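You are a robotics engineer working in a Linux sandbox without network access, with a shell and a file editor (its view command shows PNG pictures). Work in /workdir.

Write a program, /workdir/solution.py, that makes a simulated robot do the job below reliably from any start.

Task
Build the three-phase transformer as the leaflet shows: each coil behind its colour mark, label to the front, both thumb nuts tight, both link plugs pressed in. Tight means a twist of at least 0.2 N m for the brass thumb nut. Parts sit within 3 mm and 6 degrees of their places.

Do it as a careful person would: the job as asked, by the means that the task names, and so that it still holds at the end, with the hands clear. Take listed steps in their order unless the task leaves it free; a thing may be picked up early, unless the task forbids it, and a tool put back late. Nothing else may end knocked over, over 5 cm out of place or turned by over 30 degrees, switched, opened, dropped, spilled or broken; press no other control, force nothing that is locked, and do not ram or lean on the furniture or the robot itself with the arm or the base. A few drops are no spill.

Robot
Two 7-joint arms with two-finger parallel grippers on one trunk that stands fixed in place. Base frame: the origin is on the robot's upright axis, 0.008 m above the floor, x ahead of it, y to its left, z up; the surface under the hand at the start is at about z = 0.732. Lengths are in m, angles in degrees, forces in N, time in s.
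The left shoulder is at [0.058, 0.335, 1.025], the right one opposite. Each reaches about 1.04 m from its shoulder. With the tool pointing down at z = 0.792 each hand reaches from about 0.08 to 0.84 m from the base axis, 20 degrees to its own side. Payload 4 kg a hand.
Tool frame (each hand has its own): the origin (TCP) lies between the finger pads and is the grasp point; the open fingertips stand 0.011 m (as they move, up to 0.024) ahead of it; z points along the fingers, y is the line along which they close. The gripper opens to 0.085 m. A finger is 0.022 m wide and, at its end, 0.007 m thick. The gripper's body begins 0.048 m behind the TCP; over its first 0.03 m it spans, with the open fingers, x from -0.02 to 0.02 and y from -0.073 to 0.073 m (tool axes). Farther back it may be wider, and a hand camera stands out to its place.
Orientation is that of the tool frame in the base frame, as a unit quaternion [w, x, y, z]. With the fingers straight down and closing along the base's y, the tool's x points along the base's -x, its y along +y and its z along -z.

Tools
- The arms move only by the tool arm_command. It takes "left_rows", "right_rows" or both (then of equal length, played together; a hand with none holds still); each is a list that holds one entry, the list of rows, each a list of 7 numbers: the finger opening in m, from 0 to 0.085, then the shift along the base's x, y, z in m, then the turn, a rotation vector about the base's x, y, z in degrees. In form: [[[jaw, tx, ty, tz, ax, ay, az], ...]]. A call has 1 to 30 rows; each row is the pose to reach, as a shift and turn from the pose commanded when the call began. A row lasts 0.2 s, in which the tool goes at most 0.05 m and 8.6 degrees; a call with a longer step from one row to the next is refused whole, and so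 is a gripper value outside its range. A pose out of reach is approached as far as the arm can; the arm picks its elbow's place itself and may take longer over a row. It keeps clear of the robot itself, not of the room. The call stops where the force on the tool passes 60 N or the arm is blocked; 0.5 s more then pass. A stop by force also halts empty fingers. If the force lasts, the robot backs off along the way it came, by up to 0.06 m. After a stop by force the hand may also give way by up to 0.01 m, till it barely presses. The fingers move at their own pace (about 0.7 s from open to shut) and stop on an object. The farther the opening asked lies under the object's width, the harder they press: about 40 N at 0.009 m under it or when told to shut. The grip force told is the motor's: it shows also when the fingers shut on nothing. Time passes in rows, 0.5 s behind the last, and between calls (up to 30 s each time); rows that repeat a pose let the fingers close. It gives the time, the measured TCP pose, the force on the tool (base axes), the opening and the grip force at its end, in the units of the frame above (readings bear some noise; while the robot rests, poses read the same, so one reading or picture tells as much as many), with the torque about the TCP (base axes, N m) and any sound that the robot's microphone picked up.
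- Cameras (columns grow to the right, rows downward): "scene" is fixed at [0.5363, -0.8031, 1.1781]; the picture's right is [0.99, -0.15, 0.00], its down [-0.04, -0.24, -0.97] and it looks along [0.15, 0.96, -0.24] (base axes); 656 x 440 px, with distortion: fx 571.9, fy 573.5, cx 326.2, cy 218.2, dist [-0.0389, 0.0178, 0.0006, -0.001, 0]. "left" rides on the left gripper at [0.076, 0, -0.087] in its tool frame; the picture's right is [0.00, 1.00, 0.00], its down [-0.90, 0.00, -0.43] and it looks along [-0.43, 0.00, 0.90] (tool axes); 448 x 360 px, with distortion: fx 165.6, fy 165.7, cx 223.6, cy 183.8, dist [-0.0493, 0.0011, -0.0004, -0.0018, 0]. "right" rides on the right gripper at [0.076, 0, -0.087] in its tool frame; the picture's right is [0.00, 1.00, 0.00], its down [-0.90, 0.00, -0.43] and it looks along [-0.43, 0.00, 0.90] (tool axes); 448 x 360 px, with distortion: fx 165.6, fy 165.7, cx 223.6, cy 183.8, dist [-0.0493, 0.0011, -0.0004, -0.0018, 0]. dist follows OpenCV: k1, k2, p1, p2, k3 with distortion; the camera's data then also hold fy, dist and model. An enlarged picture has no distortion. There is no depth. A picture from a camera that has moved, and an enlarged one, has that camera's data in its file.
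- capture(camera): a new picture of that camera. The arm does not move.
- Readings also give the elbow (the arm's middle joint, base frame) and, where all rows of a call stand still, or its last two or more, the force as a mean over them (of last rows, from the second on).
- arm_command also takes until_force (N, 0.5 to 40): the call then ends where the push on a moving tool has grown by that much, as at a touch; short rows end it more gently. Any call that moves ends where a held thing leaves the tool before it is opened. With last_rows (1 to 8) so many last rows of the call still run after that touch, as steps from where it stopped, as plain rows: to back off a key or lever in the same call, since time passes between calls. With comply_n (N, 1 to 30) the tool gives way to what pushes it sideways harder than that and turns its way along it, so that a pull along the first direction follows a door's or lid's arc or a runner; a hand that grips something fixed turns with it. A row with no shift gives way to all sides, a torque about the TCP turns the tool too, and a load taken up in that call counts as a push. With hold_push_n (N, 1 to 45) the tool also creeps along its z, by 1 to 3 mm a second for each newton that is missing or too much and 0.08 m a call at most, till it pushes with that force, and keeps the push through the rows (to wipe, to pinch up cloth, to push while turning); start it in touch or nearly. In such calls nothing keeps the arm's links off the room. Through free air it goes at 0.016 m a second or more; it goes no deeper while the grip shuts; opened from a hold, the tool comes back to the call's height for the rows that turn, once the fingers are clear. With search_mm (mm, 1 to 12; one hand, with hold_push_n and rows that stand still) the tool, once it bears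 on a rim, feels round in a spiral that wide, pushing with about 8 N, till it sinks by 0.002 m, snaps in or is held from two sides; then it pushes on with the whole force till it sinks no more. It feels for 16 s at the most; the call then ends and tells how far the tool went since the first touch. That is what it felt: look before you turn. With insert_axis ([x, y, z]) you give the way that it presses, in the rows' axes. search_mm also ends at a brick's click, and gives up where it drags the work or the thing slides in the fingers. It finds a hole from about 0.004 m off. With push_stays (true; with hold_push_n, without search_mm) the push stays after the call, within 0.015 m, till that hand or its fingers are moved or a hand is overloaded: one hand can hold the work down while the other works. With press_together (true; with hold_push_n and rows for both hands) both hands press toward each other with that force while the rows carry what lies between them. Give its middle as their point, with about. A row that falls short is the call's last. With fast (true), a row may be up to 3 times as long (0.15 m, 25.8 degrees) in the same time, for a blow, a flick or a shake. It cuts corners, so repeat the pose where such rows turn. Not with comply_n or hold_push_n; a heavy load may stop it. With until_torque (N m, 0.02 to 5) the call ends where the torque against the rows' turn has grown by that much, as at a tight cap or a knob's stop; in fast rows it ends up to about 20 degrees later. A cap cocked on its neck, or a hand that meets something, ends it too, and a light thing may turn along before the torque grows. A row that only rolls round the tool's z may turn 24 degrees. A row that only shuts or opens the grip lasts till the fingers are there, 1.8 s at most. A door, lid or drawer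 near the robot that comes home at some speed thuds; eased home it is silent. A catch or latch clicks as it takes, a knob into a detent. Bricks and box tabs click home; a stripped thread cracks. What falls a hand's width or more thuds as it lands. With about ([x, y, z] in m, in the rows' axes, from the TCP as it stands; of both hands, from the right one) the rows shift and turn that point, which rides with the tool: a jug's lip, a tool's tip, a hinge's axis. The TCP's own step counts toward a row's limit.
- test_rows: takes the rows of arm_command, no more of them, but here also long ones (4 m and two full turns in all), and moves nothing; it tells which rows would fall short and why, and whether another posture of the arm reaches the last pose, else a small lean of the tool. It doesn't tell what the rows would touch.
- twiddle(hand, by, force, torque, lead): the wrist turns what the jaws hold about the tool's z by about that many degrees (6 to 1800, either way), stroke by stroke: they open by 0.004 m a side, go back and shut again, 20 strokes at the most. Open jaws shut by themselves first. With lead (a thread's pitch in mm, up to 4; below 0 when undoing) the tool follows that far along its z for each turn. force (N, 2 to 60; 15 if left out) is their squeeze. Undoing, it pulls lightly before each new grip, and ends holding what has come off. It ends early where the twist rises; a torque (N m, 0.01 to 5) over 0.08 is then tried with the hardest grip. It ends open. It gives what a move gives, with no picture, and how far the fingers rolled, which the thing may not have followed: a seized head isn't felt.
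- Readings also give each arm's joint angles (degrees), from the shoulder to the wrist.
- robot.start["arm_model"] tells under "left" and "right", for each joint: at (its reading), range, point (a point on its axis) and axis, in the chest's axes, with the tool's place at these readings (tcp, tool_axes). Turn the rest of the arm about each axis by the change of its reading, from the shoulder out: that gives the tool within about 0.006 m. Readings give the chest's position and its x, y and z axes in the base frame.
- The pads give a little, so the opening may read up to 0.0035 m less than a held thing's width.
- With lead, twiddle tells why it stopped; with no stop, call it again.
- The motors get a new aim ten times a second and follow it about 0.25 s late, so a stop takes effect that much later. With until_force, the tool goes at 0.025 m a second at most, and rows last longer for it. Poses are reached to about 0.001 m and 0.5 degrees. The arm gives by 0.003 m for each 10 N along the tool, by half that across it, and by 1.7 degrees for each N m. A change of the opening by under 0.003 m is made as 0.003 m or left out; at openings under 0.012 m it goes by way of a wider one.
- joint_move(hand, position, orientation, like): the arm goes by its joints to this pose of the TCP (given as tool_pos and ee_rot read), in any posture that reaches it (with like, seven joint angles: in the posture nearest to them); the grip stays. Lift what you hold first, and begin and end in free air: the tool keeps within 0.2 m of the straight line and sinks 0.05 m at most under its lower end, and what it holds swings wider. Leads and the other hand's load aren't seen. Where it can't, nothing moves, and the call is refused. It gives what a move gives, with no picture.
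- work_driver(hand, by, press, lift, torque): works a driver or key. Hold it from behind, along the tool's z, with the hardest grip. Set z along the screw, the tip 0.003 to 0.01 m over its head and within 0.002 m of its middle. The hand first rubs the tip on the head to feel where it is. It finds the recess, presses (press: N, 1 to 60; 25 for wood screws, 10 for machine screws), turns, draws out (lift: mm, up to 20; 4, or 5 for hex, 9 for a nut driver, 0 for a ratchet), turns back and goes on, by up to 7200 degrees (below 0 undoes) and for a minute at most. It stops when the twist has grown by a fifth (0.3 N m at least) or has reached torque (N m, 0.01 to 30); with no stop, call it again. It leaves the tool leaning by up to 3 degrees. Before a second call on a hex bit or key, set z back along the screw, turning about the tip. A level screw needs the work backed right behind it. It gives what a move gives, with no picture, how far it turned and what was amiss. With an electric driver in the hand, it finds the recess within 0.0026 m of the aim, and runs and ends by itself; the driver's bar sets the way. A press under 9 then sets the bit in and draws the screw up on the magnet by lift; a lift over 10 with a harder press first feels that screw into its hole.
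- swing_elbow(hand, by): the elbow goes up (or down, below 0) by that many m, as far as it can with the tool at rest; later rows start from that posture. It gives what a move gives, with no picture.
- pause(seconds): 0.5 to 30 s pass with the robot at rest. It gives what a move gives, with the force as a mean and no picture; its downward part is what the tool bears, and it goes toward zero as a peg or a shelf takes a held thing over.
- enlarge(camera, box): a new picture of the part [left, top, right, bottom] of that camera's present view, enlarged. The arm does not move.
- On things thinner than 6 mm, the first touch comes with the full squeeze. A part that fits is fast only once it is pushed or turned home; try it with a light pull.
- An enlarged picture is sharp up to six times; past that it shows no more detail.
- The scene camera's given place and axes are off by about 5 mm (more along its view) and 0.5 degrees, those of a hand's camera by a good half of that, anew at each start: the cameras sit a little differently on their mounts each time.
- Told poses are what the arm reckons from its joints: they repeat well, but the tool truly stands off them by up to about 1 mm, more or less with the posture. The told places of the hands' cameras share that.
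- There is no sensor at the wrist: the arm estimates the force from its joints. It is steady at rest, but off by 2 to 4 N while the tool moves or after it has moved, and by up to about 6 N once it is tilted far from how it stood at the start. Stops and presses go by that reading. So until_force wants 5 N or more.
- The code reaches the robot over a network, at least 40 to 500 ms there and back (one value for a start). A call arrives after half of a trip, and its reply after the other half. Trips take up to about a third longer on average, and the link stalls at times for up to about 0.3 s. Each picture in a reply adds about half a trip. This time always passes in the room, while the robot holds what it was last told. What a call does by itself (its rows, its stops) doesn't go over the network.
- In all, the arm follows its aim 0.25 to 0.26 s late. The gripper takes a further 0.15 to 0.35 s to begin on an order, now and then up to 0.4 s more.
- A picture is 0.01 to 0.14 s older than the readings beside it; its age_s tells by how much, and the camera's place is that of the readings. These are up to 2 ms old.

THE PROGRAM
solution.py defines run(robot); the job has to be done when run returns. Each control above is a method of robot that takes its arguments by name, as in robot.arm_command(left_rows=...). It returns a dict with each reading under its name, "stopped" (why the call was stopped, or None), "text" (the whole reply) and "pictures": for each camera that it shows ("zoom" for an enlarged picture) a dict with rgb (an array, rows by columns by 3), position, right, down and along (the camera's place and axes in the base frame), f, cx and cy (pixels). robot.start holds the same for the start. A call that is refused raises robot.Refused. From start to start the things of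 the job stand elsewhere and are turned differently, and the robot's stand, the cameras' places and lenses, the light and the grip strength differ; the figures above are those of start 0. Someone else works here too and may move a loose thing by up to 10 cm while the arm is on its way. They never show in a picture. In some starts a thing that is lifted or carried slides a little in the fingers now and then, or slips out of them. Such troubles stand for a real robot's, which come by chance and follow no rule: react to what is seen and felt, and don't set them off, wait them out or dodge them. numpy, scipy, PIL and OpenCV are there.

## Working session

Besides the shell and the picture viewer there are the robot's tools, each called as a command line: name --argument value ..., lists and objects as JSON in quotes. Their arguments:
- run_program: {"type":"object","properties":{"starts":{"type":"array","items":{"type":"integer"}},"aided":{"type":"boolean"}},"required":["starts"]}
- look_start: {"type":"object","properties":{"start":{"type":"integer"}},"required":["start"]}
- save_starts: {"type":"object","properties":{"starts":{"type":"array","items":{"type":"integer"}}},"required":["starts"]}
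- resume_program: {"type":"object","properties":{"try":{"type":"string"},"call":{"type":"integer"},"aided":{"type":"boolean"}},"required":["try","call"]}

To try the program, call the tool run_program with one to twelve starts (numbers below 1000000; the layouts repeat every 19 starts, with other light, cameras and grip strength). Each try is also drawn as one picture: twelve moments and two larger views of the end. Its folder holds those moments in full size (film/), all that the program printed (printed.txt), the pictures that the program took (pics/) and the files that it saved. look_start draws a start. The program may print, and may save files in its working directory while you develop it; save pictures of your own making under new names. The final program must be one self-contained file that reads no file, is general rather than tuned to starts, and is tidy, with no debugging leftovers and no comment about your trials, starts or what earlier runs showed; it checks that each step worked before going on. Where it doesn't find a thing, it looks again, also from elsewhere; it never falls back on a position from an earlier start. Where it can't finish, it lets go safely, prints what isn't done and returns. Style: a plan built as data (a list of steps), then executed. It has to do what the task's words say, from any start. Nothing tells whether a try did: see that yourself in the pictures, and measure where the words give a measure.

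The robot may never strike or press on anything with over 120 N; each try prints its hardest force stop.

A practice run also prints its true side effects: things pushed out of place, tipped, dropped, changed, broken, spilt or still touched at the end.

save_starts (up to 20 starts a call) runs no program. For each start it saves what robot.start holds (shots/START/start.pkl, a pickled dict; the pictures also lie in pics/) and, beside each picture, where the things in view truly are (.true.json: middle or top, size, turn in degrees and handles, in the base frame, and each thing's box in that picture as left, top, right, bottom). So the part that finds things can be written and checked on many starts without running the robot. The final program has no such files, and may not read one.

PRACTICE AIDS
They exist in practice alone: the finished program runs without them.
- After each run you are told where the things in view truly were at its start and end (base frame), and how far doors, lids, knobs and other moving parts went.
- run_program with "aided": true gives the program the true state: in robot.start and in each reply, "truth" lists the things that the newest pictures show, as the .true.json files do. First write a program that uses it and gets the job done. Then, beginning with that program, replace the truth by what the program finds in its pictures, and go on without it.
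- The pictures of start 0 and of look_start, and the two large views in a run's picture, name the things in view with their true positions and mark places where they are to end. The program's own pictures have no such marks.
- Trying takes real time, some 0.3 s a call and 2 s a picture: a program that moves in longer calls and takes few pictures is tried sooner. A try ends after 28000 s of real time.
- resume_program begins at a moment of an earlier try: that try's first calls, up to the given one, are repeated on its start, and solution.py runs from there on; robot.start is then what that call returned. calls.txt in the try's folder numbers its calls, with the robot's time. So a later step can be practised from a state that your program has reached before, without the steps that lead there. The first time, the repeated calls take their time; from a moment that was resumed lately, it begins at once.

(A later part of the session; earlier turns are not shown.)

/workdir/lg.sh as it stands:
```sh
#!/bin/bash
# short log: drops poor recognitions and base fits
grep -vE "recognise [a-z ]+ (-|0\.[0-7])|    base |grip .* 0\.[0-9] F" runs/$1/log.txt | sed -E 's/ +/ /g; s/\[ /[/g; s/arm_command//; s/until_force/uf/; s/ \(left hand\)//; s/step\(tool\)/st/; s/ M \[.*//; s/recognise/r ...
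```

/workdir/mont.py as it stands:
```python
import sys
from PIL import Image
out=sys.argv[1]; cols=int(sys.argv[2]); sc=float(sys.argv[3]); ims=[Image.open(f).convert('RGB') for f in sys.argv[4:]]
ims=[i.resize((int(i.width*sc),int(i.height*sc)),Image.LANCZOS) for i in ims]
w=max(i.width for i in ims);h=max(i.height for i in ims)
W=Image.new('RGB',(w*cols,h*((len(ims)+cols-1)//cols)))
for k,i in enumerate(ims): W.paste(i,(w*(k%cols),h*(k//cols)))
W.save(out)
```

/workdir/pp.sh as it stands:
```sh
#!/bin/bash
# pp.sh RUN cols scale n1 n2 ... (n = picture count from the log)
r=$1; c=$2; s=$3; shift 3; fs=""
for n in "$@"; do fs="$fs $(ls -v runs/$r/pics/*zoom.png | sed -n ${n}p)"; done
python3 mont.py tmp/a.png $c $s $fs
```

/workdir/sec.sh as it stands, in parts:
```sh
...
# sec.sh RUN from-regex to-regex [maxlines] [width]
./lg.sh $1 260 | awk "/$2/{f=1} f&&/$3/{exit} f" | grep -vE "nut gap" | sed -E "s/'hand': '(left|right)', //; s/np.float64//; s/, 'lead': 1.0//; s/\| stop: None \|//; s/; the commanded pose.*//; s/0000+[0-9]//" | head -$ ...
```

run_program --starts '[201,202,203,204,205,206,207,208,209,210,211,213]' --aided true

```text
start 201: the program ran to its end; ended at 1105 s after 355 calls; force stops 0; side effects: none; picture: runs/024_start201/film.png
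truly, at the start (base frame, m): yellow coil middle [0.56, 0.621, 0.761], turned -79.0 degrees; green coil middle [0.675, 0.613, 0.761], turned 135.0 degrees; red coil middle [0.374, 0.526, 0.761], turned -81.0 degrees; iron yoke middle [0.481, 0.761, 0.747], turned 158.0 degrees; clamp bar middle [0.723, 0.367, 0.742], turned -93.0 degrees; brass thumb nut middle [0.667, 0.257, 0.743], turned -171.0 degrees; link plug middle [0.587, 0.218, 0.749], turned -78.0 degrees; brass thumb nut middle [0.767, 0.223, 0.743], turned -48.0 degrees; link plug middle [0.611, 0.217, 0.761], turned -78.0 degrees; transformer base middle [0.573, 0.398, 0.802], turned -78.0 degrees; burnt coil middle [0.785, -0.667, 0.752], turned -70.0 degrees
truly, at the end (base frame, m): yellow coil middle [0.581, 0.463, 0.799], turned -78.0 degrees; green coil middle [0.593, 0.402, 0.799], turned -78.0 degrees; red coil middle [0.606, 0.341, 0.799], turned -78.0 degrees; iron yoke middle [0.593, 0.401, 0.841], turned 102.0 degrees; clamp bar middle [0.593, 0.402, 0.85], turned 102.0 degrees; brass thumb nut middle [0.573, 0.497, 0.866], turned -41.0 degrees; link plug middle [0.53, 0.361, 0.772], turned 102.0 degrees; brass thumb nut middle [0.613, 0.307, 0.866], turned 133.0 degrees; link plug middle [0.519, 0.414, 0.772], turned -78.0 degrees; transformer base middle [0.573, 0.398, 0.802], turned -78.0 degrees
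[355 p138 t1105] PRINT The transformer is built. | setbacks 0 real 1464

start 202: the program ran to its end; ended at 1151 s after 341 calls; force stops 0; side effects: none; picture: runs/024_start202/film.png
truly, at the start (base frame, m): yellow coil middle [0.631, 0.465, 0.77], turned -72.0 degrees; green coil middle [0.769, 0.428, 0.77], turned -27.0 degrees; red coil middle [0.513, 0.473, 0.77], turned -71.0 degrees; iron yoke middle [0.605, 0.586, 0.756], turned -146.0 degrees; clamp bar middle [0.819, 0.225, 0.752], turned -63.0 degrees; brass thumb nut middle [0.701, 0.106, 0.752], turned -86.0 degrees; link plug middle [0.6, 0.112, 0.771], turned -83.0 degrees; brass thumb nut middle [0.765, 0.075, 0.752], turned 153.0 degrees; link plug middle [0.649, 0.118, 0.771], turned -83.0 degrees; transformer base middle [0.628, 0.302, 0.812], turned -83.0 degrees
truly, at the end (base frame, m): yellow coil middle [0.641, 0.366, 0.808], turned -83.0 degrees; green coil middle [0.648, 0.304, 0.808], turned -83.0 degrees; red coil middle [0.655, 0.243, 0.808], turned -83.0 degrees; iron yoke middle [0.649, 0.305, 0.85], turned 97.0 degrees; clamp bar middle [0.649, 0.305, 0.86], turned -83.0 degrees; brass thumb nut middle [0.636, 0.4, 0.875], turned -178.0 degrees; link plug middle [0.575, 0.322, 0.781], turned 97.0 degrees; brass thumb nut middle [0.659, 0.208, 0.875], turned -8.0 degrees; link plug middle [0.581, 0.269, 0.781], turned -83.0 degrees; green practice plug middle [0.147, 0.713, 0.75], turned 7.0 degrees; transformer base middle [0.628, 0.302, 0.812], turned -83.0 degrees
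[341 p134 t1151] PRINT The transformer is built. | setbacks 1 real 1706

start 203: the program ran to its end; ended at 1232 s after 354 calls; force stops 0; side effects: none; picture: runs/024_start203/film.png
truly, at the start (base frame, m): yellow coil middle [0.587, 0.461, 0.772], turned -79.0 degrees; green coil middle [0.726, 0.49, 0.772], turned -77.0 degrees; red coil middle [0.508, 0.463, 0.772], turned -93.0 degrees; iron yoke middle [0.389, 0.419, 0.758], turned -38.0 degrees; clamp bar middle [0.726, 0.332, 0.753], turned -63.0 degrees; brass thumb nut middle [0.758, 0.108, 0.754], turned -107.0 degrees; link plug middle [0.551, 0.06, 0.772], turned -85.0 degrees; brass thumb nut middle [0.678, 0.01, 0.754], turned -81.0 degrees; link plug middle [0.601, 0.064, 0.772], turned -85.0 degrees; green terminal block middle [0.551, -0.054, 0.761], turned -79.0 degrees; transformer base middle [0.584, 0.249, 0.813], turned -85.0 degrees; orange plug-in relay middle [0.557, -0.119, 0.766], turned -91.0 degrees; orange terminal block middle [0.623, -0.047, 0.761], turned -92.0 degrees; blue plug-in relay middle [0.563, -0.183, 0.766], turned -77.0 degrees; blue plug-in relay middle [0.629, -0.113, 0.766], turned -80.0 degrees; orange plug-in relay middle [0.635, -0.177, 0.766], turned -95.0 degrees
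truly, at the end (base frame, m): yellow coil middle [0.598, 0.312, 0.81], turned -84.0 degrees; green coil middle [0.604, 0.251, 0.81], turned -85.0 degrees; red coil middle [0.61, 0.189, 0.81], turned -85.0 degrees; iron yoke middle [0.604, 0.25, 0.852], turned -85.0 degrees; clamp bar middle [0.604, 0.25, 0.861], turned -85.0 degrees; brass thumb nut middle [0.595, 0.347, 0.877], turned 161.0 degrees; link plug middle [0.537, 0.217, 0.782], turned 95.0 degrees; brass thumb nut middle [0.613, 0.154, 0.877], turned 124.0 degrees; link plug middle [0.532, 0.271, 0.783], turned -85.0 degrees; green practice plug middle [0.114, 0.672, 0.752], turned 5.0 degrees; transformer base middle [0.584, 0.249, 0.813], turned -85.0 degrees
[354 p140 t1232] PRINT The transformer is built. | setbacks 1 real 1772

start 204: the program ran to its end; ended at 1276 s after 364 calls; force stops 0; side effects: none; picture: runs/024_start204/film.png
truly, at the start (base frame, m): yellow coil middle [0.614, 0.623, 0.771], turned -75.0 degrees; green coil middle [0.687, 0.645, 0.771], turned -158.0 degrees; red coil middle [0.49, 0.573, 0.771], turned 12.0 degrees; iron yoke middle [0.613, 0.795, 0.757], turned -31.0 degrees; clamp bar middle [0.776, 0.5, 0.753], turned 110.0 degrees; brass thumb nut middle [0.752, 0.343, 0.753], turned -132.0 degrees; link plug middle [0.625, 0.217, 0.76], turned 69.0 degrees; brass thumb nut middle [0.767, 0.232, 0.753], turned -71.0 degrees; link plug middle [0.658, 0.24, 0.772], turned -80.0 degrees; transformer base middle [0.627, 0.423, 0.813], turned -80.0 degrees; orange plug-in relay middle [0.628, 0.054, 0.766], turned -86.0 degrees; green terminal block middle [0.617, 0.119, 0.76], turned -74.0 degrees; blue plug-in relay middle [0.639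, -0.009, 0.766], turned -72.0 degrees; blue plug-in relay middle [0.699, 0.066, 0.766], turned -75.0 degrees
truly, at the end (base frame, m): yellow coil middle [0.636, 0.488, 0.809], turned -80.0 degrees; green coil middle [0.647, 0.426, 0.809], turned -81.0 degrees; red coil middle [0.656, 0.364, 0.809], turned -81.0 degrees; iron yoke middle [0.647, 0.426, 0.851], turned -81.0 degrees; clamp bar middle [0.647, 0.427, 0.861], turned 100.0 degrees; brass thumb nut middle [0.631, 0.522, 0.876], turned 5.0 degrees; link plug middle [0.582, 0.388, 0.782], turned 100.0 degrees; brass thumb nut middle [0.663, 0.33, 0.876], turned 137.0 degrees; link plug middle [0.573, 0.441, 0.782], turned 100.0 degrees; transformer base middle [0.627, 0.423, 0.813], turned -80.0 degrees
[364 p141 t1276] PRINT The transformer is built. | setbacks 0 real 1802

start 205: the program ran to its end; ended at 1352 s after 389 calls; force stops 0; side effects: none; picture: runs/024_start205/film.png
truly, at the start (base frame, m): yellow coil middle [0.642, 0.484, 0.765], turned -72.0 degrees; green coil middle [0.782, 0.437, 0.765], turned -77.0 degrees; red coil middle [0.546, 0.469, 0.765], turned -20.0 degrees; iron yoke middle [0.443, 0.37, 0.751], turned 65.0 degrees; clamp bar middle [0.768, 0.227, 0.747], turned 85.0 degrees; brass thumb nut middle [0.674, 0.04, 0.747], turned 133.0 degrees; link plug middle [0.471, 0.104, 0.746], turned 26.0 degrees; brass thumb nut middle [0.757, 0.072, 0.747], turned -89.0 degrees; link plug middle [0.615, 0.063, 0.766], turned -89.0 degrees; transformer base middle [0.613, 0.248, 0.807], turned -89.0 degrees; blue plug-in relay middle [0.558, -0.181, 0.76], turned -81.0 degrees
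truly, at the end (base frame, m): yellow coil middle [0.634, 0.31, 0.803], turned -90.0 degrees; green coil middle [0.634, 0.248, 0.803], turned -89.0 degrees; red coil middle [0.635, 0.186, 0.803], turned -90.0 degrees; iron yoke middle [0.635, 0.247, 0.845], turned -89.0 degrees; clamp bar middle [0.634, 0.248, 0.855], turned 91.0 degrees; brass thumb nut middle [0.633, 0.345, 0.87], turned -95.0 degrees; link plug middle [0.564, 0.22, 0.776], turned 91.0 degrees; brass thumb nut middle [0.634, 0.151, 0.87], turned 81.0 degrees; link plug middle [0.563, 0.274, 0.776], turned -89.0 degrees; green practice plug middle [0.18, 0.708, 0.745], turned 1.0 degrees
[389 p158 t1352] PRINT The transformer is built. | setbacks 0 real 1847

start 206: the program ran to its end; ended at 1091 s after 336 calls; force stops 0; side effects: none; picture: runs/024_start206/film.png
truly, at the start (base frame, m): yellow coil middle [0.557, 0.652, 0.762], turned 2.0 degrees; green coil middle [0.702, 0.672, 0.762], turned -37.0 degrees; red coil middle [0.368, 0.494, 0.762], turned -101.0 degrees; iron yoke middle [0.423, 0.686, 0.748], turned -167.0 degrees; clamp bar middle [0.708, 0.501, 0.744], turned 73.0 degrees; brass thumb nut middle [0.652, 0.242, 0.744], turned -93.0 degrees; link plug middle [0.546, 0.241, 0.763], turned -79.0 degrees; brass thumb nut middle [0.739, 0.286, 0.744], turned -136.0 degrees; link plug middle [0.595, 0.25, 0.763], turned -79.0 degrees; transformer base middle [0.561, 0.432, 0.804], turned -79.0 degrees; orange plug-in relay middle [0.569, 0.063, 0.757], turned -85.0 degrees; blue plug-in relay middle [0.581, 0.0, 0.757], turned -71.0 degrees; green terminal block middle [0.557, 0.128, 0.751], turned -73.0 degrees; blue plug-in relay middle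 [0.64, 0.076, 0.757], turned -74.0 degrees; orange plug-in relay middle [0.652, 0.013, 0.757], turned -89.0 degrees; orange terminal block middle [0.627, 0.141, 0.751], turned -86.0 degrees
truly, at the end (base frame, m): yellow coil middle [0.569, 0.496, 0.8], turned -79.0 degrees; green coil middle [0.581, 0.435, 0.8], turned -79.0 degrees; red coil middle [0.592, 0.374, 0.8], turned -80.0 degrees; iron yoke middle [0.581, 0.436, 0.842], turned -79.0 degrees; clamp bar middle [0.581, 0.435, 0.852], turned 101.0 degrees; brass thumb nut middle [0.598, 0.34, 0.867], turned 95.0 degrees; link plug middle [0.506, 0.449, 0.773], turned 101.0 degrees; brass thumb nut middle [0.562, 0.531, 0.867], turned 14.0 degrees; link plug middle [0.517, 0.396, 0.773], turned -79.0 degrees; transformer base middle [0.561, 0.432, 0.804], turned -79.0 degrees
[336 p131 t1091] PRINT The transformer is built. | setbacks 1 real 1730

start 207: the program ran to its end; ended at 1205 s after 385 calls; force stops 0; side effects: none; picture: runs/024_start207/film.png
truly, at the start (base frame, m): yellow coil middle [0.749, 0.332, 0.768], turned 164.0 degrees; green coil middle [0.86, 0.212, 0.768], turned -60.0 degrees; red coil middle [0.601, 0.32, 0.768], turned -144.0 degrees; iron yoke middle [0.731, 0.442, 0.754], turned 0.0 degrees; clamp bar middle [0.835, 0.021, 0.75], turned -99.0 degrees; brass thumb nut middle [0.723, -0.044, 0.75], turned -105.0 degrees; link plug middle [0.602, -0.045, 0.769], turned -101.0 degrees; brass thumb nut middle [0.746, -0.122, 0.75], turned -74.0 degrees; link plug middle [0.651, -0.055, 0.769], turned -101.0 degrees; green terminal block middle [0.572, -0.155, 0.757], turned -95.0 degrees; transformer base middle [0.685, 0.127, 0.81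], turned -101.0 degrees; orange plug-in relay middle [0.559, -0.22, 0.763], turned -107.0 degrees; orange terminal block middle [0.642, -0.168, 0.757], turned -108.0 degrees; blue plug-in relay middle [0.548, -0.282, 0.763], turned -93.0 degrees; blue plug-in relay middle [0.63, -0.233, 0.763], turned -96.0 degrees; orange plug-in relay middle [0.618, -0.296, 0.763], turned -111.0 degrees
truly, at the end (base frame, m): yellow coil middle [0.717, 0.185, 0.806], turned -101.0 degrees; green coil middle [0.705, 0.123, 0.806], turned -101.0 degrees; red coil middle [0.694, 0.063, 0.806], turned -101.0 degrees; iron yoke middle [0.705, 0.123, 0.848], turned -101.0 degrees; clamp bar middle [0.705, 0.123, 0.858], turned -101.0 degrees; brass thumb nut middle [0.687, 0.028, 0.873], turned -172.0 degrees; link plug middle [0.631, 0.109, 0.779], turned 79.0 degrees; brass thumb nut middle [0.723, 0.219, 0.873], turned 61.0 degrees; link plug middle [0.641, 0.163, 0.779], turned 79.0 degrees; green practice plug middle [0.349, 0.663, 0.748], turned -11.0 degrees; blue plug-in relay middle [0.548, -0.282, 0.763], turned -93.0 degrees; orange plug-in relay middle [0.618, -0.296, 0.763], turned -111.0 degrees; orange plug-in relay middle [0.559, -0.22, 0.763], turned -107.0 degrees
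[385 p144 t1205] PRINT The transformer is built. | setbacks 1 real 1740

start 208: the program ran to its end; ended at 1138 s after 336 calls; force stops 0; side effects: none; picture: runs/024_start208/film.png
truly, at the start (base frame, m): yellow coil middle [0.561, 0.427, 0.758], turned -95.0 degrees; green coil middle [0.742, 0.39, 0.758], turned -74.0 degrees; red coil middle [0.407, 0.281, 0.758], turned -84.0 degrees; iron yoke middle [0.682, 0.266, 0.744], turned 95.0 degrees; clamp bar middle [0.754, 0.228, 0.739], turned -79.0 degrees; brass thumb nut middle [0.625, 0.012, 0.74], turned -82.0 degrees; link plug middle [0.501, 0.028, 0.741], turned -87.0 degrees; brass thumb nut middle [0.697, 0.03, 0.74], turned -104.0 degrees; link plug middle [0.575, 0.038, 0.758], turned -85.0 degrees; transformer base middle [0.56, 0.222, 0.799], turned -85.0 degrees; blue plug-in relay middle [0.536, -0.209, 0.752], turned -77.0 degrees; orange plug-in relay middle [0.607, -0.203, 0.752], turned -95.0 degrees
truly, at the end (base frame, m): yellow coil middle [0.574, 0.286, 0.796], turned -86.0 degrees; green coil middle [0.58, 0.224, 0.796], turned -85.0 degrees; red coil middle [0.585, 0.162, 0.796], turned -85.0 degrees; iron yoke middle [0.58, 0.224, 0.838], turned 95.0 degrees; clamp bar middle [0.58, 0.224, 0.847], turned -85.0 degrees; brass thumb nut middle [0.588, 0.127, 0.863], turned 91.0 degrees; link plug middle [0.512, 0.191, 0.769], turned 95.0 degrees; brass thumb nut middle [0.572, 0.321, 0.863], turned 153.0 degrees; link plug middle [0.508, 0.245, 0.769], turned -85.0 degrees; blue plug-in relay middle [0.536, -0.209, 0.752], turned -77.0 degrees
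[336 p131 t1138] PRINT The transformer is built. | setbacks 1 real 1837

start 209: the program ran to its end; ended at 1280 s after 424 calls; force stops 0; side effects: none; picture: runs/024_start209/film.png
truly, at the start (base frame, m): yellow coil middle [0.697, 0.554, 0.757], turned -66.0 degrees; green coil middle [0.857, 0.495, 0.757], turned -74.0 degrees; red coil middle [0.524, 0.408, 0.757], turned -92.0 degrees; iron yoke middle [0.634, 0.616, 0.743], turned 14.0 degrees; clamp bar middle [0.695, 0.733, 0.739], turned -168.0 degrees; brass thumb nut middle [0.834, 0.241, 0.739], turned -91.0 degrees; link plug middle [0.714, 0.175, 0.746], turned 113.0 degrees; brass thumb nut middle [0.796, 0.144, 0.739], turned -116.0 degrees; link plug middle [0.744, 0.188, 0.758], turned -78.0 degrees; green practice plug middle [0.189, 0.733, 0.737], turned 12.0 degrees; green terminal block middle [0.709, 0.065, 0.746], turned -72.0 degrees; orange plug-in relay middle [0.723, 0.0, 0.752], turned -84.0 degrees; blue plug-in relay middle [0.737, -0.063, 0.752], turned -70.0 degrees
truly, at the end (base frame, m): yellow coil middle [0.712, 0.434, 0.795], turned -78.0 degrees; green coil middle [0.726, 0.373, 0.795], turned -78.0 degrees; red coil middle [0.739, 0.312, 0.795], turned -78.0 degrees; iron yoke middle [0.726, 0.373, 0.837], turned -78.0 degrees; clamp bar middle [0.726, 0.373, 0.847], turned 102.0 degrees; brass thumb nut middle [0.705, 0.468, 0.862], turned 124.0 degrees; link plug middle [0.663, 0.331, 0.768], turned 102.0 degrees; brass thumb nut middle [0.745, 0.278, 0.862], turned 68.0 degrees; link plug middle [0.651, 0.385, 0.768], turned -78.0 degrees; green practice plug middle [0.189, 0.733, 0.737], turned 12.0 degrees
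[424 p161 t1280] PRINT The transformer is built. | setbacks 2 real 1893

start 210: the program ran to its end; ended at 1146 s after 359 calls; force stops 0; side effects: none; picture: runs/024_start210/film.png
truly, at the start (base frame, m): yellow coil middle [0.565, 0.49, 0.772], turned -94.0 degrees; green coil middle [0.657, 0.499, 0.772], turned -124.0 degrees; red coil middle [0.456, 0.418, 0.772], turned -103.0 degrees; iron yoke middle [0.577, 0.649, 0.758], turned 105.0 degrees; clamp bar middle [0.708, 0.245, 0.754], turned -95.0 degrees; brass thumb nut middle [0.618, 0.068, 0.754], turned 151.0 degrees; link plug middle [0.513, 0.058, 0.773], turned -87.0 degrees; brass thumb nut middle [0.715, 0.044, 0.754], turned -89.0 degrees; link plug middle [0.563, 0.061, 0.773], turned -87.0 degrees; green terminal block middle [0.509, -0.055, 0.761], turned -81.0 degrees; orange plug-in relay middle [0.513, -0.121, 0.767], turned -93.0 degrees; orange terminal block middle [0.581, -0.051, 0.761], turned -94.0 degrees; blue plug-in relay middle [0.517, -0.185, 0.767], turned -79.0 degrees; blue plug-in relay middle [0.585, -0.117, 0.767], turned -82.0 degrees; fuse cartridge middle [0.654, -0.049, 0.771], turned -87.0 degrees; orange plug-in relay middle [0.588, -0.181, 0.767], turned -97.0 degrees
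truly, at the end (base frame, m): yellow coil middle [0.569, 0.309, 0.81], turned -87.0 degrees; green coil middle [0.573, 0.247, 0.81], turned -87.0 degrees; red coil middle [0.576, 0.184, 0.81], turned -87.0 degrees; iron yoke middle [0.574, 0.246, 0.852], turned -87.0 degrees; clamp bar middle [0.573, 0.247, 0.862], turned -87.0 degrees; brass thumb nut middle [0.578, 0.15, 0.877], turned -60.0 degrees; link plug middle [0.504, 0.216, 0.783], turned 93.0 degrees; brass thumb nut middle [0.567, 0.344, 0.877], turned -170.0 degrees; link plug middle [0.501, 0.27, 0.783], turned -87.0 degrees; transformer base middle [0.552, 0.246, 0.814], turned -87.0 degrees
[359 p141 t1146] PRINT The transformer is built. | setbacks 1 real 1725

start 211: the program ran to its end; ended at 1173 s after 353 calls; force stops 0; side effects: none; picture: runs/024_start211/film.png
truly, at the start (base frame, m): yellow coil middle [0.639, 0.477, 0.762], turned 94.0 degrees; green coil middle [0.733, 0.428, 0.762], turned -131.0 degrees; red coil middle [0.549, 0.483, 0.762], turned -109.0 degrees; iron yoke middle [0.658, 0.592, 0.748], turned -33.0 degrees; clamp bar middle [0.73, 0.236, 0.743], turned -110.0 degrees; brass thumb nut middle [0.633, 0.072, 0.744], turned -95.0 degrees; link plug middle [0.535, 0.077, 0.762], turned -90.0 degrees; brass thumb nut middle [0.73, 0.045, 0.744], turned -76.0 degrees; link plug middle [0.585, 0.077, 0.762], turned -90.0 degrees; transformer base middle [0.586, 0.262, 0.803], turned -90.0 degrees
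truly, at the end (base frame, m): yellow coil middle [0.607, 0.323, 0.8], turned -90.0 degrees; green coil middle [0.607, 0.261, 0.8], turned -90.0 degrees; red coil middle [0.606, 0.199, 0.8], turned -91.0 degrees; iron yoke middle [0.607, 0.261, 0.842], turned -90.0 degrees; clamp bar middle [0.607, 0.262, 0.851], turned 90.0 degrees; brass thumb nut middle [0.606, 0.165, 0.867], turned 52.0 degrees; link plug middle [0.536, 0.235, 0.773], turned 90.0 degrees; brass thumb nut middle [0.607, 0.359, 0.867], turned 52.0 degrees; link plug middle [0.537, 0.289, 0.773], turned -90.0 degrees; transformer base middle [0.586, 0.262, 0.803], turned -90.0 degrees
[353 p139 t1173] PRINT The transformer is built. | setbacks 0 real 1809

start 213: the program ran to its end; ended at 3821 s after 899 calls; force stops 0; side effects: none; picture: runs/024_start213/film.png
truly, at the start (base frame, m): yellow coil middle [0.568, 0.449, 0.764], turned -78.0 degrees; green coil middle [0.648, 0.486, 0.764], turned -143.0 degrees; red coil middle [0.41, 0.31, 0.764], turned -75.0 degrees; iron yoke middle [0.51, 0.577, 0.75], turned -137.0 degrees; clamp bar middle [0.722, 0.287, 0.746], turned -90.0 degrees; brass thumb nut middle [0.753, 0.115, 0.746], turned -179.0 degrees; link plug middle [0.532, 0.07, 0.765], turned -84.0 degrees; brass thumb nut middle [0.641, 0.04, 0.746], turned -77.0 degrees; link plug middle [0.582, 0.075, 0.765], turned -84.0 degrees; green terminal block middle [0.534, -0.043, 0.753], turned -78.0 degrees; transformer base middle [0.562, 0.259, 0.806], turned -84.0 degrees; orange plug-in relay middle [0.542, -0.109, 0.759], turned -90.0 degrees; orange terminal block middle [0.606, -0.036, 0.753], turned -91.0 degrees; blue plug-in relay middle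 [0.549, -0.173, 0.759], turned -76.0 degrees; blue plug-in relay middle [0.613, -0.101, 0.759], turned -79.0 degrees; fuse cartridge middle [0.679, -0.03, 0.763], turned -84.0 degrees
truly, at the end (base frame, m): yellow coil middle [0.575, 0.323, 0.802], turned -84.0 degrees; green coil middle [0.582, 0.261, 0.802], turned -84.0 degrees; red coil middle [0.588, 0.2, 0.802], turned -84.0 degrees; iron yoke middle [0.581, 0.261, 0.845], turned 96.0 degrees; clamp bar middle [0.582, 0.261, 0.854], turned -84.0 degrees; brass thumb nut middle [0.927, 0.557, 0.746], turned 150.0 degrees; link plug middle [0.532, 0.07, 0.765], turned -84.0 degrees; brass thumb nut middle [0.571, 0.358, 0.87], turned 132.0 degrees; link plug middle [0.582, 0.075, 0.765], turned -84.0 degrees; transformer base middle [0.562, 0.259, 0.806], turned -84.0 degrees; green practice plug middle [0.084, 0.674, 0.745], turned 6.0 degrees
e right thumb nut on its stud; run the right thumb nut down; tighten the right thumb nut; tighten the left thumb nut; make sure that the right thumb nut is still tight; make sure that the left thumb nut is still tight; find the plugs' holder; press the left link plug in; press the right link plug in | setbacks 20 real 4812
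```

```bash
cd /workdir; grep "Could not" runs/024_*/log.txt | sed -E 's/runs.024_//; s/.log.txt//; s/PRINT Could not//; s/; the commanded.*//' | cut -c1-170; ./lg.sh 024_start213 200 | awk '/put the left nut/{f=1} f' | grep -vE "sits|nut gap|uf': 15" | sed -E "s/'hand': '(left|right)', //; s/\| stop: None \|//; s/0000+[0-9]//" | head -90 | cut -c1-160
```

```text
start202:[100 p45 t196]  lay the yoke on the limbs: the iron yoke has moved
start203:[193 p82 t562]  put the right thumb nut on its stud: the fingers missed the thumb nut
start206:[77 p35 t146]  put the red coil on its limb: the red coil has moved
start207:[59 p25 t114]  put the green coil on its limb: the fingers missed the green coil
start208:[57 p25 t114]  put the green coil on its limb: the fingers missed the green coil
start209:[122 p50 t230]  lay the yoke on the limbs: a move ended early (stopped in row 7 (left hand): the held thing left the tool
start209:[196 p82 t354]  put the left thumb nut on its stud: a move ended early (stopped in row 5 (left hand): the held thing left the tool
start210:[81 p35 t152]  put the red coil on its limb: a move ended early (stopped in row 9 (left hand): the held thing left the tool
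start213:[36 p15 t74]  put the yellow coil on its limb: a move ended early (stopped in row 5 (left hand): the held thing left the tool
start213:[50 p20 t115]  put the yellow coil on its limb: the fingers met something on their way to the yellow coil
start213:[65 p25 t161]  put the yellow coil on its limb: the fingers met something on their way to the yellow coil
start213:[80 p30 t207]  put the yellow coil on its limb: the fingers met something on their way to the yellow coil
start213:[157 p60 t380]  put the red coil on its limb: the red coil has moved
start213:[174 p65 t420]  put the red coil on its limb: a move ended early (stopped in row 7 (left hand): the held thing left the tool
start213:[294 p113 t681]  put the left thumb nut on its stud: a move ended early (stopped in row 9 (left hand): the held thing left the tool
start213:[375 p138 t1116]  put the left thumb nut on its stud: the fingers met something on their way to the thumb nut
start213:[522 p185 t1868]  put the right thumb nut on its stud: the thumb nut doesn't come to sit in its place
start213:[614 p209 t2316]  put the right thumb nut on its stud: the thumb nut doesn't come to sit in its place
start213:[695 p233 t2736]  put the right thumb nut on its stud: the thumb nut doesn't come to sit in its place
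start213:[772 p257 t3131]  put the right thumb nut on its stud: the fingers met something beside the thumb nut
start213:[797 p265 t3268]  put the right thumb nut on its stud: the fingers met something beside the thumb nut
start213:[810 p269 t3338]  put the right thumb nut on its stud: the fingers met something beside the thumb nut
start213:[822 p273 t3406]  put the right thumb nut on its stud: the fingers met something beside the thumb nut
start213:[834 p277 t3473]  put the right thumb nut on its stud: the fingers met something beside the thumb nut
start213:[847 p281 t3542]  put the right thumb nut on its stud: the fingers met something beside the thumb nut
start213:[859 p285 t3610]  put the right thumb nut on its stud: the fingers met something beside the thumb nut
start213:[884 p293 t3745]  put the right thumb nut on its stud: the fingers met something beside the thumb nut
start213:[896 p297 t3812]  put the right thumb nut on its stud: the fingers met something beside the thumb nut
[284 p110 t639] ===== put the left nut on its stud
[288 p112 t646] rec nut 1.37 col 0.74 err [-0.2 0. -0.3] dyaw -86 tilt 0/0
[288 p112 t646] rec nut 0.80 col 0.00 err [-0.1 -0. 0.2] dyaw 111 tilt 0/0
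[288 p112 t646] leg left last tips [-0.4 -0.7 4.6] w 0.026 | pick lean 8 roll -8 tipped 0 | put lean 7 roll -116 7.5s
[290 p113 t670] fol nut 1.84 col 0.98 st [-0.2 0.3 -0.1 -0.1 0. -0. ] err [-0.5 -0.1 -0.2] dyaw -86 tilt 0/0
[293 p113 t678] grip 14.0 -> 26.0 43.2 F [-1.4 0.8 0. ]
[294 p113 t681]  {} | stop: row 9: the held thing left the tool | [750.4 115.8 826.2] F [-2.0, 0.4, -0.7]
[294 p113 t681] PRINT Could not put the left nut on its stud: a move ended early (stopped in row 9: the held thing left the tool; the commanded pose is now the 
[300 p115 t689] rec nut 1.50 col 0.85 err [0.2 0.1 -0.1] dyaw -37 tilt 180/180
[300 p115 t689] rec nut 0.86 col 0.00 err [0.1 0. 0.1] dyaw 64 tilt 180/180
[304 p117 t708] fol nut 1.53 col 0.92 st [-0. 0. -0.2 0. -0. 0. ] err [0.2 0.1 0.3] dyaw -37 tilt 180/180
[304 p117 t708] leg NONE
[304 p117 t708] shove [701.8 56.1 765.7] [741.8 56.1 765.7] part [728.2 56.1 746.3] 0.7s
[307 p117 t735]  {'uf': 10}  [742. 56.2 765.8] F [0.1, 0.5, -2.2]
[313 p119 t743] rec nut 1.44 col 0.82 err [-0.3 -0.6 -0.7] dyaw 20 tilt 180/180
[313 p119 t743] rec nut 0.90 col 0.79 err [-17. -73.3 28.7] dyaw 108 tilt 180/180
[317 p121 t780] fol nut 1.49 col 0.88 st [0. 0. 0.2 0. -0. -0. ] err [-0.7 -0.4 -0.1] dyaw 20 tilt 180/180
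[317 p121 t780] leg NONE
[317 p121 t780] shove [740. 56.6 765.3] [780. 56.6 765.3] part [766.3 56.6 745.9] 1.1s
[320 p121 t807]  {'uf': 10}  [779.9 57.1 764.8] F [-1.2, 1.2, -0.6]
[326 p123 t815] rec nut 1.43 col 0.82 err [-0.4 -0.1 -1.3] dyaw -81 tilt 180/180
[326 p123 t815] rec nut 0.82 col 0.60 err [-56.9 -73.2 25.7] dyaw 128 tilt 0/180
[330 p125 t852] fol nut 1.41 col 0.84 st [-0. -0. 0.1 0. -0. 0. ] err [-0.8 -0.1 -0. ] dyaw -81 tilt 180/180
[330 p125 t852] leg NONE
[330 p125 t852] shove [831.8 42.8 765.4] [797.1 62.8 765.4] part [807.2 56.9 746. ] 1.6s
[334 p125 t885]  {'uf': 10}  [797.4 63.6 765.4] F [-0.3, 0.3, 0.5]
[340 p127 t896] rec nut 1.41 col 0.83 err [-0.7 -0.1 -0.2] dyaw -135 tilt 180/180
[344 p129 t932] fol nut 1.47 col 0.91 st [-0.1 0.1 -0.1 0. -0. 0. ] err [-0.9 -0.2 0.2] dyaw -135 tilt 180/180
[344 p129 t932] leg NONE
[344 p129 t932] shove [772.3 48.2 765.6] [782.6 86.8 765.6] part [779.1 73.8 746.2] 1.5s
[347 p129 t963]  {'uf': 10}  [783. 87.4 765.9] F [-1.6, 1.4, -0.2]
[353 p131 t973] rec nut 1.31 col 0.72 err [-0.2 0.4 -0.2] dyaw 56 tilt 180/180
[357 p133 t1010] fol nut 1.38 col 0.83 st [0.1 0. -0.3 0. -0. -0. ] err [-0.1 0. 0.4] dyaw 56 tilt 180/180
[357 p133 t1010] leg NONE
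[357 p133 t1010] shove [789.9 83.7 765.7] [789.9 123.7 765.7] part [789.9 110. 746.4] 1.5s
[361 p133 t1042]  {'uf': 10}  [790.1 124. 765.7] F [-2.0, 1.4, 0.8]
[367 p135 t1053] rec nut 1.37 col 0.73 err [-0.7 0.1 -1.2] dyaw -175 tilt 180/180
[367 p135 t1053] rec nut 0.92 col 0.69 err [49.4 -24.2 13.1] dyaw -40 tilt 96/180
[367 p135 t1053] rec nut 0.88 col 0.68 err [48.8 -20.6 14.4] dyaw 141 tilt 96/180
[367 p135 t1053] rec nut 0.81 col 0.66 err [50.5 -17.4 4.2] dyaw 135 tilt 90/180
[367 p135 t1053] rec nut 0.92 col 0.69 err [49.4 -24.2 13.1] dyaw -40 tilt 96/180
[367 p135 t1053] rec nut 0.88 col 0.68 err [48.8 -20.6 14.4] dyaw 141 tilt 96/180
[367 p135 t1053] rec nut 0.81 col 0.66 err [50.5 -17.4 4.2] dyaw 135 tilt 90/180
[367 p135 t1053] rec nut 0.88 col 0.68 err [48.9 -20.4 13.5] dyaw 141 tilt 96/180
[371 p137 t1089] fol nut 0.75 col 0.55 st [1.1 -0.7 0.1 0. -0. -0.5] err [51.1 -22.2 4. ] dyaw -39 tilt 90/180
[371 p137 t1089] leg left last tips [0. 0. 10.5] w 0.026 | pick lean 45 roll 22 tipped 0 | put lean 45 roll -145 9.0s
[373 p138 t1109] fol nut 1.02 col 0.86 st [-1.5 -0.2 -1.3 -0. 0.2 0. ] err [49.1 -22.2 3.9] dyaw -39 tilt 90/180
[375 p138 t1116]  {'uf': 8} | stop: row 16: TOUCH | [820.4 122.5 768.8] F [-1.1, 0.6, -1.1]
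[375 p138 t1116] PRINT Could not put the left nut on its stud: the fingers met something on their way to the thumb nut
[381 p140 t1126] rec nut 0.83 col 0.53 err [59.6 -55.8 4.5] dyaw 143 tilt 90/180
[393 p146 t1172] survey
[397 p148 t1181] rec nut 1.54 col 0.88 err [-0.7 0.5 0.2] dyaw -104 tilt 0/0
[397 p148 t1181] leg left last tips [-0. -0. 4.5] w 0.026 | pick lean 0 roll -4 tipped 0 | put lean 0 roll -116 5.8s
[399 p149 t1214] fol nut 1.82 col 1.00 st [-0.1 0.1 -0. -0.1 -0. 0. ] err [-0.9 0.5 0.2] dyaw -104 tilt 0/0
[402 p149 t1222] grip 14.0 -> 25.3 42.7 F [-2. 0. -1.4]
[407 p151 t1231] fol nut 1.80 col 0.90 st [0.3 0.1 -0.6 0.1 0.4 0. ] err [-0. -0.5 0.1] dyaw -105 tilt 1/0
[411 p154 t1237] fol nut 1.68 col 0.78 st [0.1 0. -0.1 -0.1 0.1 0. ] err [-0.7 -0.8 -0.8] dyaw -105 tilt 0/1
[414 p155 t1243]  {'uf': 8} | stop: row 5: TOUCH | [570.8 358. 895.2] F [-1.0, 1.8, 0.0]
[414 p155 t1243] sink 8 gap -0.3 [-1. 1.8 0. ]
[417 p156 t1247] fol nut 1.55 col 0.81 st [-0.1 0.1 0.3 -0.1 0.2 0. ] err [-0.6 0. 0.1] dyaw -105 tilt 0/0
[417 p156 t1247] ===== run the left nut down
[419 p157 t1253] fol nut 1.76 col 0.93 st [-0.1 0.4 -0.1 0. 0.3 -0.6] err [-0.7 -0.4 0.2] dyaw 160 tilt 0/0
[421 p158 t1256] fol nut 1.75 col 0.93 st [-0. -0. 0.2 0.2 0.3 -0. ] err [-0.7 -0.4 0. ] dyaw 159 tilt 0/0
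[423 p158 t1308] twiddle {'by': 720.0, 'lead': 1.0}  {'fingers rolled': 720.0, 'strokes': 5} [570.5 358. 892.7] F [0.6, -0.3, -0.5]
[424 p159 t1308] fol nut 1.80 col 0.98 st [-0.2 0.2 -0.2 -0.2 0.5 -0. ] err [-0.5 -0.2 0.2] dyaw 161 tilt 1/0
[426 p159 t1370] twiddle {'by': 720.0, 'lead': 1.0}  {'fingers rolled': 720.0, 'strokes': 5} [570.3 358. 891. ] F [-0.8, 1.1, -0.1]
[427 p160 t1370] fol nut 1.84 col 0.98 st [0.2 0.1 -0.4 0.1 0.9 5. ] err [-0.8 -0.1 0.6] dyaw 157 tilt 1/0
[429 p160 t1417] twiddle {'by': 426.9389168634791, 'lead': 1.0}  {'fingers rolled': 427.0, 'strokes': 4} [570.3 357.9 891.5] F [-2.0, 0.7, -0.4]
[430 p161 t1417] fol nut 1.44 col 0.62 st [0. -0.1 0.6 0. 0.3 0.7] err [-0.8 -0. -0.2] dyaw -133 tilt 0/0
[433 p161 t1423] ===== put the right nut on its stud
[437 p163 t1429] rec nut 1.37 col 0.71 err [-0.7 0.2 -1.7] dyaw 111 tilt 180/180
[441 p165 t1458] fol nut 1.38 col 0.84 st [-0. -0.1 0.2 0. 0. 0. ] err [-0.8 0.1 -0.1] dyaw 111 tilt 180/180
[441 p165 t1458] leg NONE
[441 p165 t1458] shove [790.2 118.8 765.3] [790.2 158.8 765.3] part [790.2 147.1 745.9] 1.0s
[445 p165 t1490]  {'uf': 10}  [789.9 159.3 764.9] F [-1.1, 0.8, -0.4]
[452 p167 t1503] rec nut 1.39 col 0.75 err [-0.7 -0.4 -1. ] dyaw -5 tilt 180/180
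[452 p167 t1503] rec nut 0.91 col 0.70 err [46.4 -15.9 11.5] dyaw 143 tilt 96/180
[452 p167 t1503] rec nut 1.07 col 0.76 err [47.9 -20.4 8. ] dyaw 136 tilt 98/180
[456 p169 t1533] fol nut 1.43 col 0.87 st [0. 0. 0. 0. -0. 0.] err [-0.6 -0.4 0. ] dyaw -5 tilt 180/180
[456 p169 t1533] leg NONE
[456 p169 t1533] shove [800.8 155.2 765.4] [790.4 193.9 765.4] part [793.4 182.6 746. ] 1.0s
[460 p169 t1567]  {'uf': 10}  [790.7 193.4 767.6] F [1.6, -0.2, 3.8]
[467 p171 t1579] rec nut 1.37 col 0.80 err [-8.3 28.7 -0.3] dyaw -81 tilt 180/180
[467 p171 t1579] rec nut 0.98 col 0.68 err [43.5 18.4 7.9] dyaw 143 tilt 97/180
[471 p173 t1610] fol nut 1.38 col 0.84 st [0.1 -0.1 0. 0. 0. -0. ] err [-8.1 28.9 0. ] dyaw -81 tilt 180/180
[471 p173 t1610] leg NONE
[471 p173 t1610] shove [793.2 184.5 765.4] [782.8 223.2 765.4] part [785.9 211.9 746. ] 0.8s
[475 p173 t1643]  {'uf': 10}  [783.3 223. 767.3] F [0.1, -0.2, 3.3]
[482 p175 t1656] rec nut 1.46 col 0.85 err [-18.6 60. -1.3] dyaw -127 tilt 180/180
[482 p175 t1656] rec nut 0.91 col 0.74 err [35.9 75.4 5.8] dyaw 141 tilt 81/180
```

View /workdir/runs/024_start213/film.png

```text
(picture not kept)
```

```bash
cd /workdir && cat off.py | head -30; cat br.py; ./lg.sh 024_start213 220 | awk '/yellow coil on/{f=1} f&&/green coil on/{exit} f' | grep -vE "sits|uf': 15" | sed -E "s/\| stop: None \|//; s/0000+[0-9]//" | cut -c1-165 | sed -n '5,45p'; ./pp.sh 024_start213 4 0.6 16 17 18 19 20 25 30 35
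```

```text
import glob,pickle,time
exec(''.join(open(f).read()+'\n\n' for f in sorted(glob.glob('src/[0-6]*.py'))))
from PIL import Image
np.set_printoptions(precision=2,suppress=True,linewidth=200)
class E0: pass
def load(f):
    D=pickle.load(open(f,'rb')); e=E0(); e.correction=np.eye(4); e.balance=None
    ms=[inv(d['tool'])@camera_pose(d['pic']) for d in D]; st=np.array([step_between(ms[0],m) for m in ms]); e.mount=nudged(ms[0],st.mean(0)); e.sd=st.std(0)
    V=[View(e,d['pic'],d['opening']) for d in D]
    for v,d in zip(V,D): v.tag=d['tag']
    T=list({(t['name'],tuple(t['centre'])):t for d in D for t in d['truth']}.values())
    return e,V,T
def tp(t): return pose([*t['centre'][:2],t['foot_top_z'][0]])@turn('z',t['yaw'])
def mmdeg(s): return np.r_[s[:3]*1e3,np.degrees(s[3:])]
def overlay(v,items,sc=1.0,blockers=()):
    im=cv2.resize(v.rgb,None,fx=sc,fy=sc,interpolation=cv2.INTER_CUBIC)
    for shape,f in items:
        eye=v.camera[:3,3]; P=apply(f,shape.outline(apply(inv(f),eye))[:,:3]); P=P[~hidden(eye,P,placed(f,shape.solids),-0.00025)&~hidden(eye,P,v.hand+list(blockers))]
        for q in v.project(P):
            if abs(q).max()<2000: cv2.circle(im,tuple(int(round(w*16)) for w in (q+.5)*sc-.5),13,(255,0,255),-1,cv2.LINE_AA,4)
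    return im
def sheet(ims,cols,name='tmp/a.png',sc=1):
    ims=[cv2.resize(i,None,fx=sc,fy=sc,interpolation=cv2.INTER_AREA) for i in ims]
    while len(ims)%cols: ims.append(ims[0]*0)
    Image.fromarray(np.vstack([np.hstack(ims[i:i+cols]) for i in range(0,len(ims),cols)])).save(name)
KINDS={'iron yoke':IRON_YOKE,'clamp bar':CLAMP_BAR,'brass thumb nut':THUMB_NUT,'link plug':LINK_PLUG}|{c+' coil':COILS[c] for c in LIMB_X}
def ready(f):
    e,V,T=load(f); b=tp([t for t in T if t['name']=='transformer base'][0]); e.tint=mat_tint([v.rgb for v in V[:6]])
    return e,V,T,fit_mount([v for v in V if v.tag=='base'],e,b,[])
def undump(f):
# benchmark of recognise on dumps: br.py kindword [runglob]
from bf import *
import re
def one(f):
    d=undump(f)
    if not re.search(sys.argv[1],d['kind']): return
    t0=time.time(); F,q=recognise(d['views'],d['K'],d['spot'],d['level'],d['blockers'])
    return f.rsplit('_',1)[0],d['kind'],err(d,d['result'][0]),d['result'][1],err(d,F) if 'holder' not in d['kind'] else (F[:3,3]*1e3-[0,0,d['level']*1e3],tilt(F)),q,colour_fit(d['views'],d['K'].shape,F),time.time()-t0
if __name__=='__main__':
    fs=sorted(glob.glob(f"runs/{sys.argv[2] if len(sys.argv)>2 else '*'}/rec_*.pkl"))
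    R=[r for r in mp.Pool(2).map(one,fs,1) if r]
    np.set_printoptions(precision=1)
    for key,G in itertools.groupby(R,key=lambda r:r[:2]):
        G=list(G); good=[r for r in G if norm(r[4][0])<3.5 and abs(r[4][1])<6]; bad=[r for r in G if not any(r is g for g in good)]
        s=lambda L:'-' if not L else (lambda r:f'{r[5]:.2f} c{r[6]:.2f} {r[4][0]} {r[4][1]:.0f}')(max(L,key=lambda r:r[5]))
        if good or max(r[5] for r in bad)>.85: print(key[0][5:].replace('start','').replace('rec_',''),key[1][:6],len(good),s(good),'| bad',len(bad),s(bad))
    print('t',np.mean([r[-1] for r in R]))
[34 p15 t70] grip 40.0 -> 51.2 43.1 F [0. 1.1 -0.2]
[36 p15 t74]  {} | stop: row 5: the held thing left the tool | [566.9 448.4 932.9] F [0.1, 0.9, -1.2]
[36 p15 t74] PRINT Could not put the yellow coil on its limb: a move ended early (stopped in row 5: the held thing left the tool; the commanded pose is now the measu
[42 p17 t84] rec yellow coil 1.45 col 0.54 err [-0.8 -0.1 0.1] dyaw -1 tilt 90/90
[46 p19 t95] fol yellow coil 1.20 col 0.49 st [0. -0.1 -0.3 -0. -0. -0. ] err [-0.7 -0.1 0.4] dyaw -1 tilt 90/90
[46 p19 t95] leg left via [360.9 158.3 738.1] tilt 0 tips [0. -0.2 34.5] w 0.052 | pick lean 53 roll -55 tipped 0 | put lean 38 roll -51 7.1s
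[48 p20 t110] fol yellow coil 1.53 col 0.62 st [0. 0.7 1.1 0.1 0.2 -0.3] err [-0.5 -1.2 -0.3] dyaw -0 tilt 90/90
[50 p20 t115]  {'uf': 8} | stop: row 10: TOUCH | [595.7 459.4 807.9] F [-3.9, 1.6, -2.1]
[50 p20 t115] PRINT Could not put the yellow coil on its limb: the fingers met something on their way to the yellow coil
[56 p22 t126] rec yellow coil 0.83 col 0.24 err [45. 52.6 4.9] dyaw -12 tilt 165/90
[56 p22 t126] rec yellow coil 1.42 col 0.57 err [-0.6 -0.2 0.1] dyaw -0 tilt 90/90
[60 p24 t138] fol yellow coil 1.27 col 0.55 st [0.1 0.1 -0.2 -0. 0. 0.1] err [-0.6 -0.2 0.3] dyaw -1 tilt 90/90
[60 p24 t138] leg left via [360.9 158.3 738.1] tilt 0 tips [0. -5.4 30.2] w 0.052 | pick lean 39 roll 125 tipped 4 | put lean 52 roll 100 5.9s
[63 p25 t155] fol yellow coil 1.83 col 0.84 st [-0.3 -0.3 0.4 -0.3 0.2 -0.4] err [-0.5 -0.8 0.2] dyaw -0 tilt 90/90
[65 p25 t161]  {'uf': 8} | stop: row 15: TOUCH | [600.3 452.8 800.7] F [-2.4, 1.1, 0.9]
[65 p25 t161] PRINT Could not put the yellow coil on its limb: the fingers met something on their way to the yellow coil
[72 p27 t173] rec yellow coil 1.43 col 0.58 err [-0.6 -0.1 0.1] dyaw -0 tilt 90/90
[76 p29 t186] fol yellow coil 1.25 col 0.55 st [0.1 0.2 -0.3 0. -0. 0.1] err [-0.6 -0.1 0.4] dyaw -1 tilt 90/90
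[76 p29 t186] leg left via [360.9 158.3 738.1] tilt 0 tips [0. -8.5 26.2] w 0.052 | pick lean 37 roll -54 tipped 0 | put lean 52 roll -50 6.5s
[78 p30 t201] fol yellow coil 1.75 col 0.90 st [-0.8 0.7 1.1 0.1 -0.5 -0.2] err [-1. -0.7 -1. ] dyaw -0 tilt 89/90
[80 p30 t207]  {'uf': 8} | stop: row 14: TOUCH | [604.2 451.3 803.8] F [-3.0, 2.4, 0.1]
[80 p30 t207] PRINT Could not put the yellow coil on its limb: the fingers met something on their way to the yellow coil
[86 p32 t217] rec yellow coil 0.87 col 0.06 err [43.2 51.5 -0.3] dyaw 76 tilt 0/90
[86 p32 t217] rec yellow coil 1.44 col 0.59 err [-0.6 -0.2 -0.3] dyaw -0 tilt 90/90
[90 p34 t229] fol yellow coil 1.25 col 0.55 st [0.1 0.2 -0.3 -0. -0. 0. ] err [-0.6 -0.2 0.3] dyaw -1 tilt 90/90
[90 p34 t229] leg left via [360.9 158.3 738.1] tilt 0 tips [0. -6.9 37.9] w 0.052 | pick lean 60 roll -55 tipped 0 | put lean 30 roll -51 7.6s
[92 p35 t247] fol yellow coil 1.38 col 0.55 st [-0.3 0.7 1. 0.2 0.2 -0.2] err [-0.5 -1.3 -0.4] dyaw -0 tilt 90/90
[95 p35 t254] grip 40.0 -> 51.5 43.0 F [-2.8 1.3 -0.9]
[100 p37 t264] fol yellow coil 1.66 col 0.74 st [-0.6 0. -0.4 0.1 -2.4 -0.2] err [0. 0.5 -0.6] dyaw 0 tilt 2/2
[102 p37 t270]  {'uf': 6} | stop: row 12: TOUCH | [363.3 141.6 794.1] F [-1.4, 0.4, -2.0]
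[108 p39 t280] rec yellow coil 1.44 col 0.48 err [-0.9 0.8 1.4] dyaw 0 tilt 0/0
[108 p39 t280] leg left last tips [0. -0. 12.3] w 0.052 | pick lean 0 roll 37 tipped 0 | put lean 0 roll -82 0.8s
[110 p40 t287] fol yellow coil 1.67 col 0.75 st [0. 0.4 1.2 0.1 -0. -0. ] err [-0.8 0.4 0.2] dyaw 0 tilt 0/0
[113 p40 t295] grip 40.0 -> 51.2 42.2 F [-1.1 -0.1 0.1]
[118 p42 t303] fol yellow coil 1.60 col 0.67 st [-0.2 0.2 -0.2 -0.1 -0.3 -0.1] err [-0.2 -0. -0.6] dyaw -0 tilt 0/0
[122 p45 t307] fol yellow coil 1.61 col 0.68 st [0. -0. -0.1 -0. -0.1 0. ] err [-0.8 0.2 -0.5] dyaw 0 tilt 0/0
[125 p46 t314]  {'uf': 8} | stop: row 17: TOUCH | [574.6 322.7 808.8] F [-1.7, 1.7, -2.3]
[125 p46 t314] sink 8 gap -0.0 [-1.7 1.7 -2.3]
[128 p47 t317] fol yellow coil 1.68 col 0.72 st [0.8 -0.1 0.1 -0.3 0.5 -0.1] err [-0.4 -1. 0.2] dyaw 0 tilt 1/0
```

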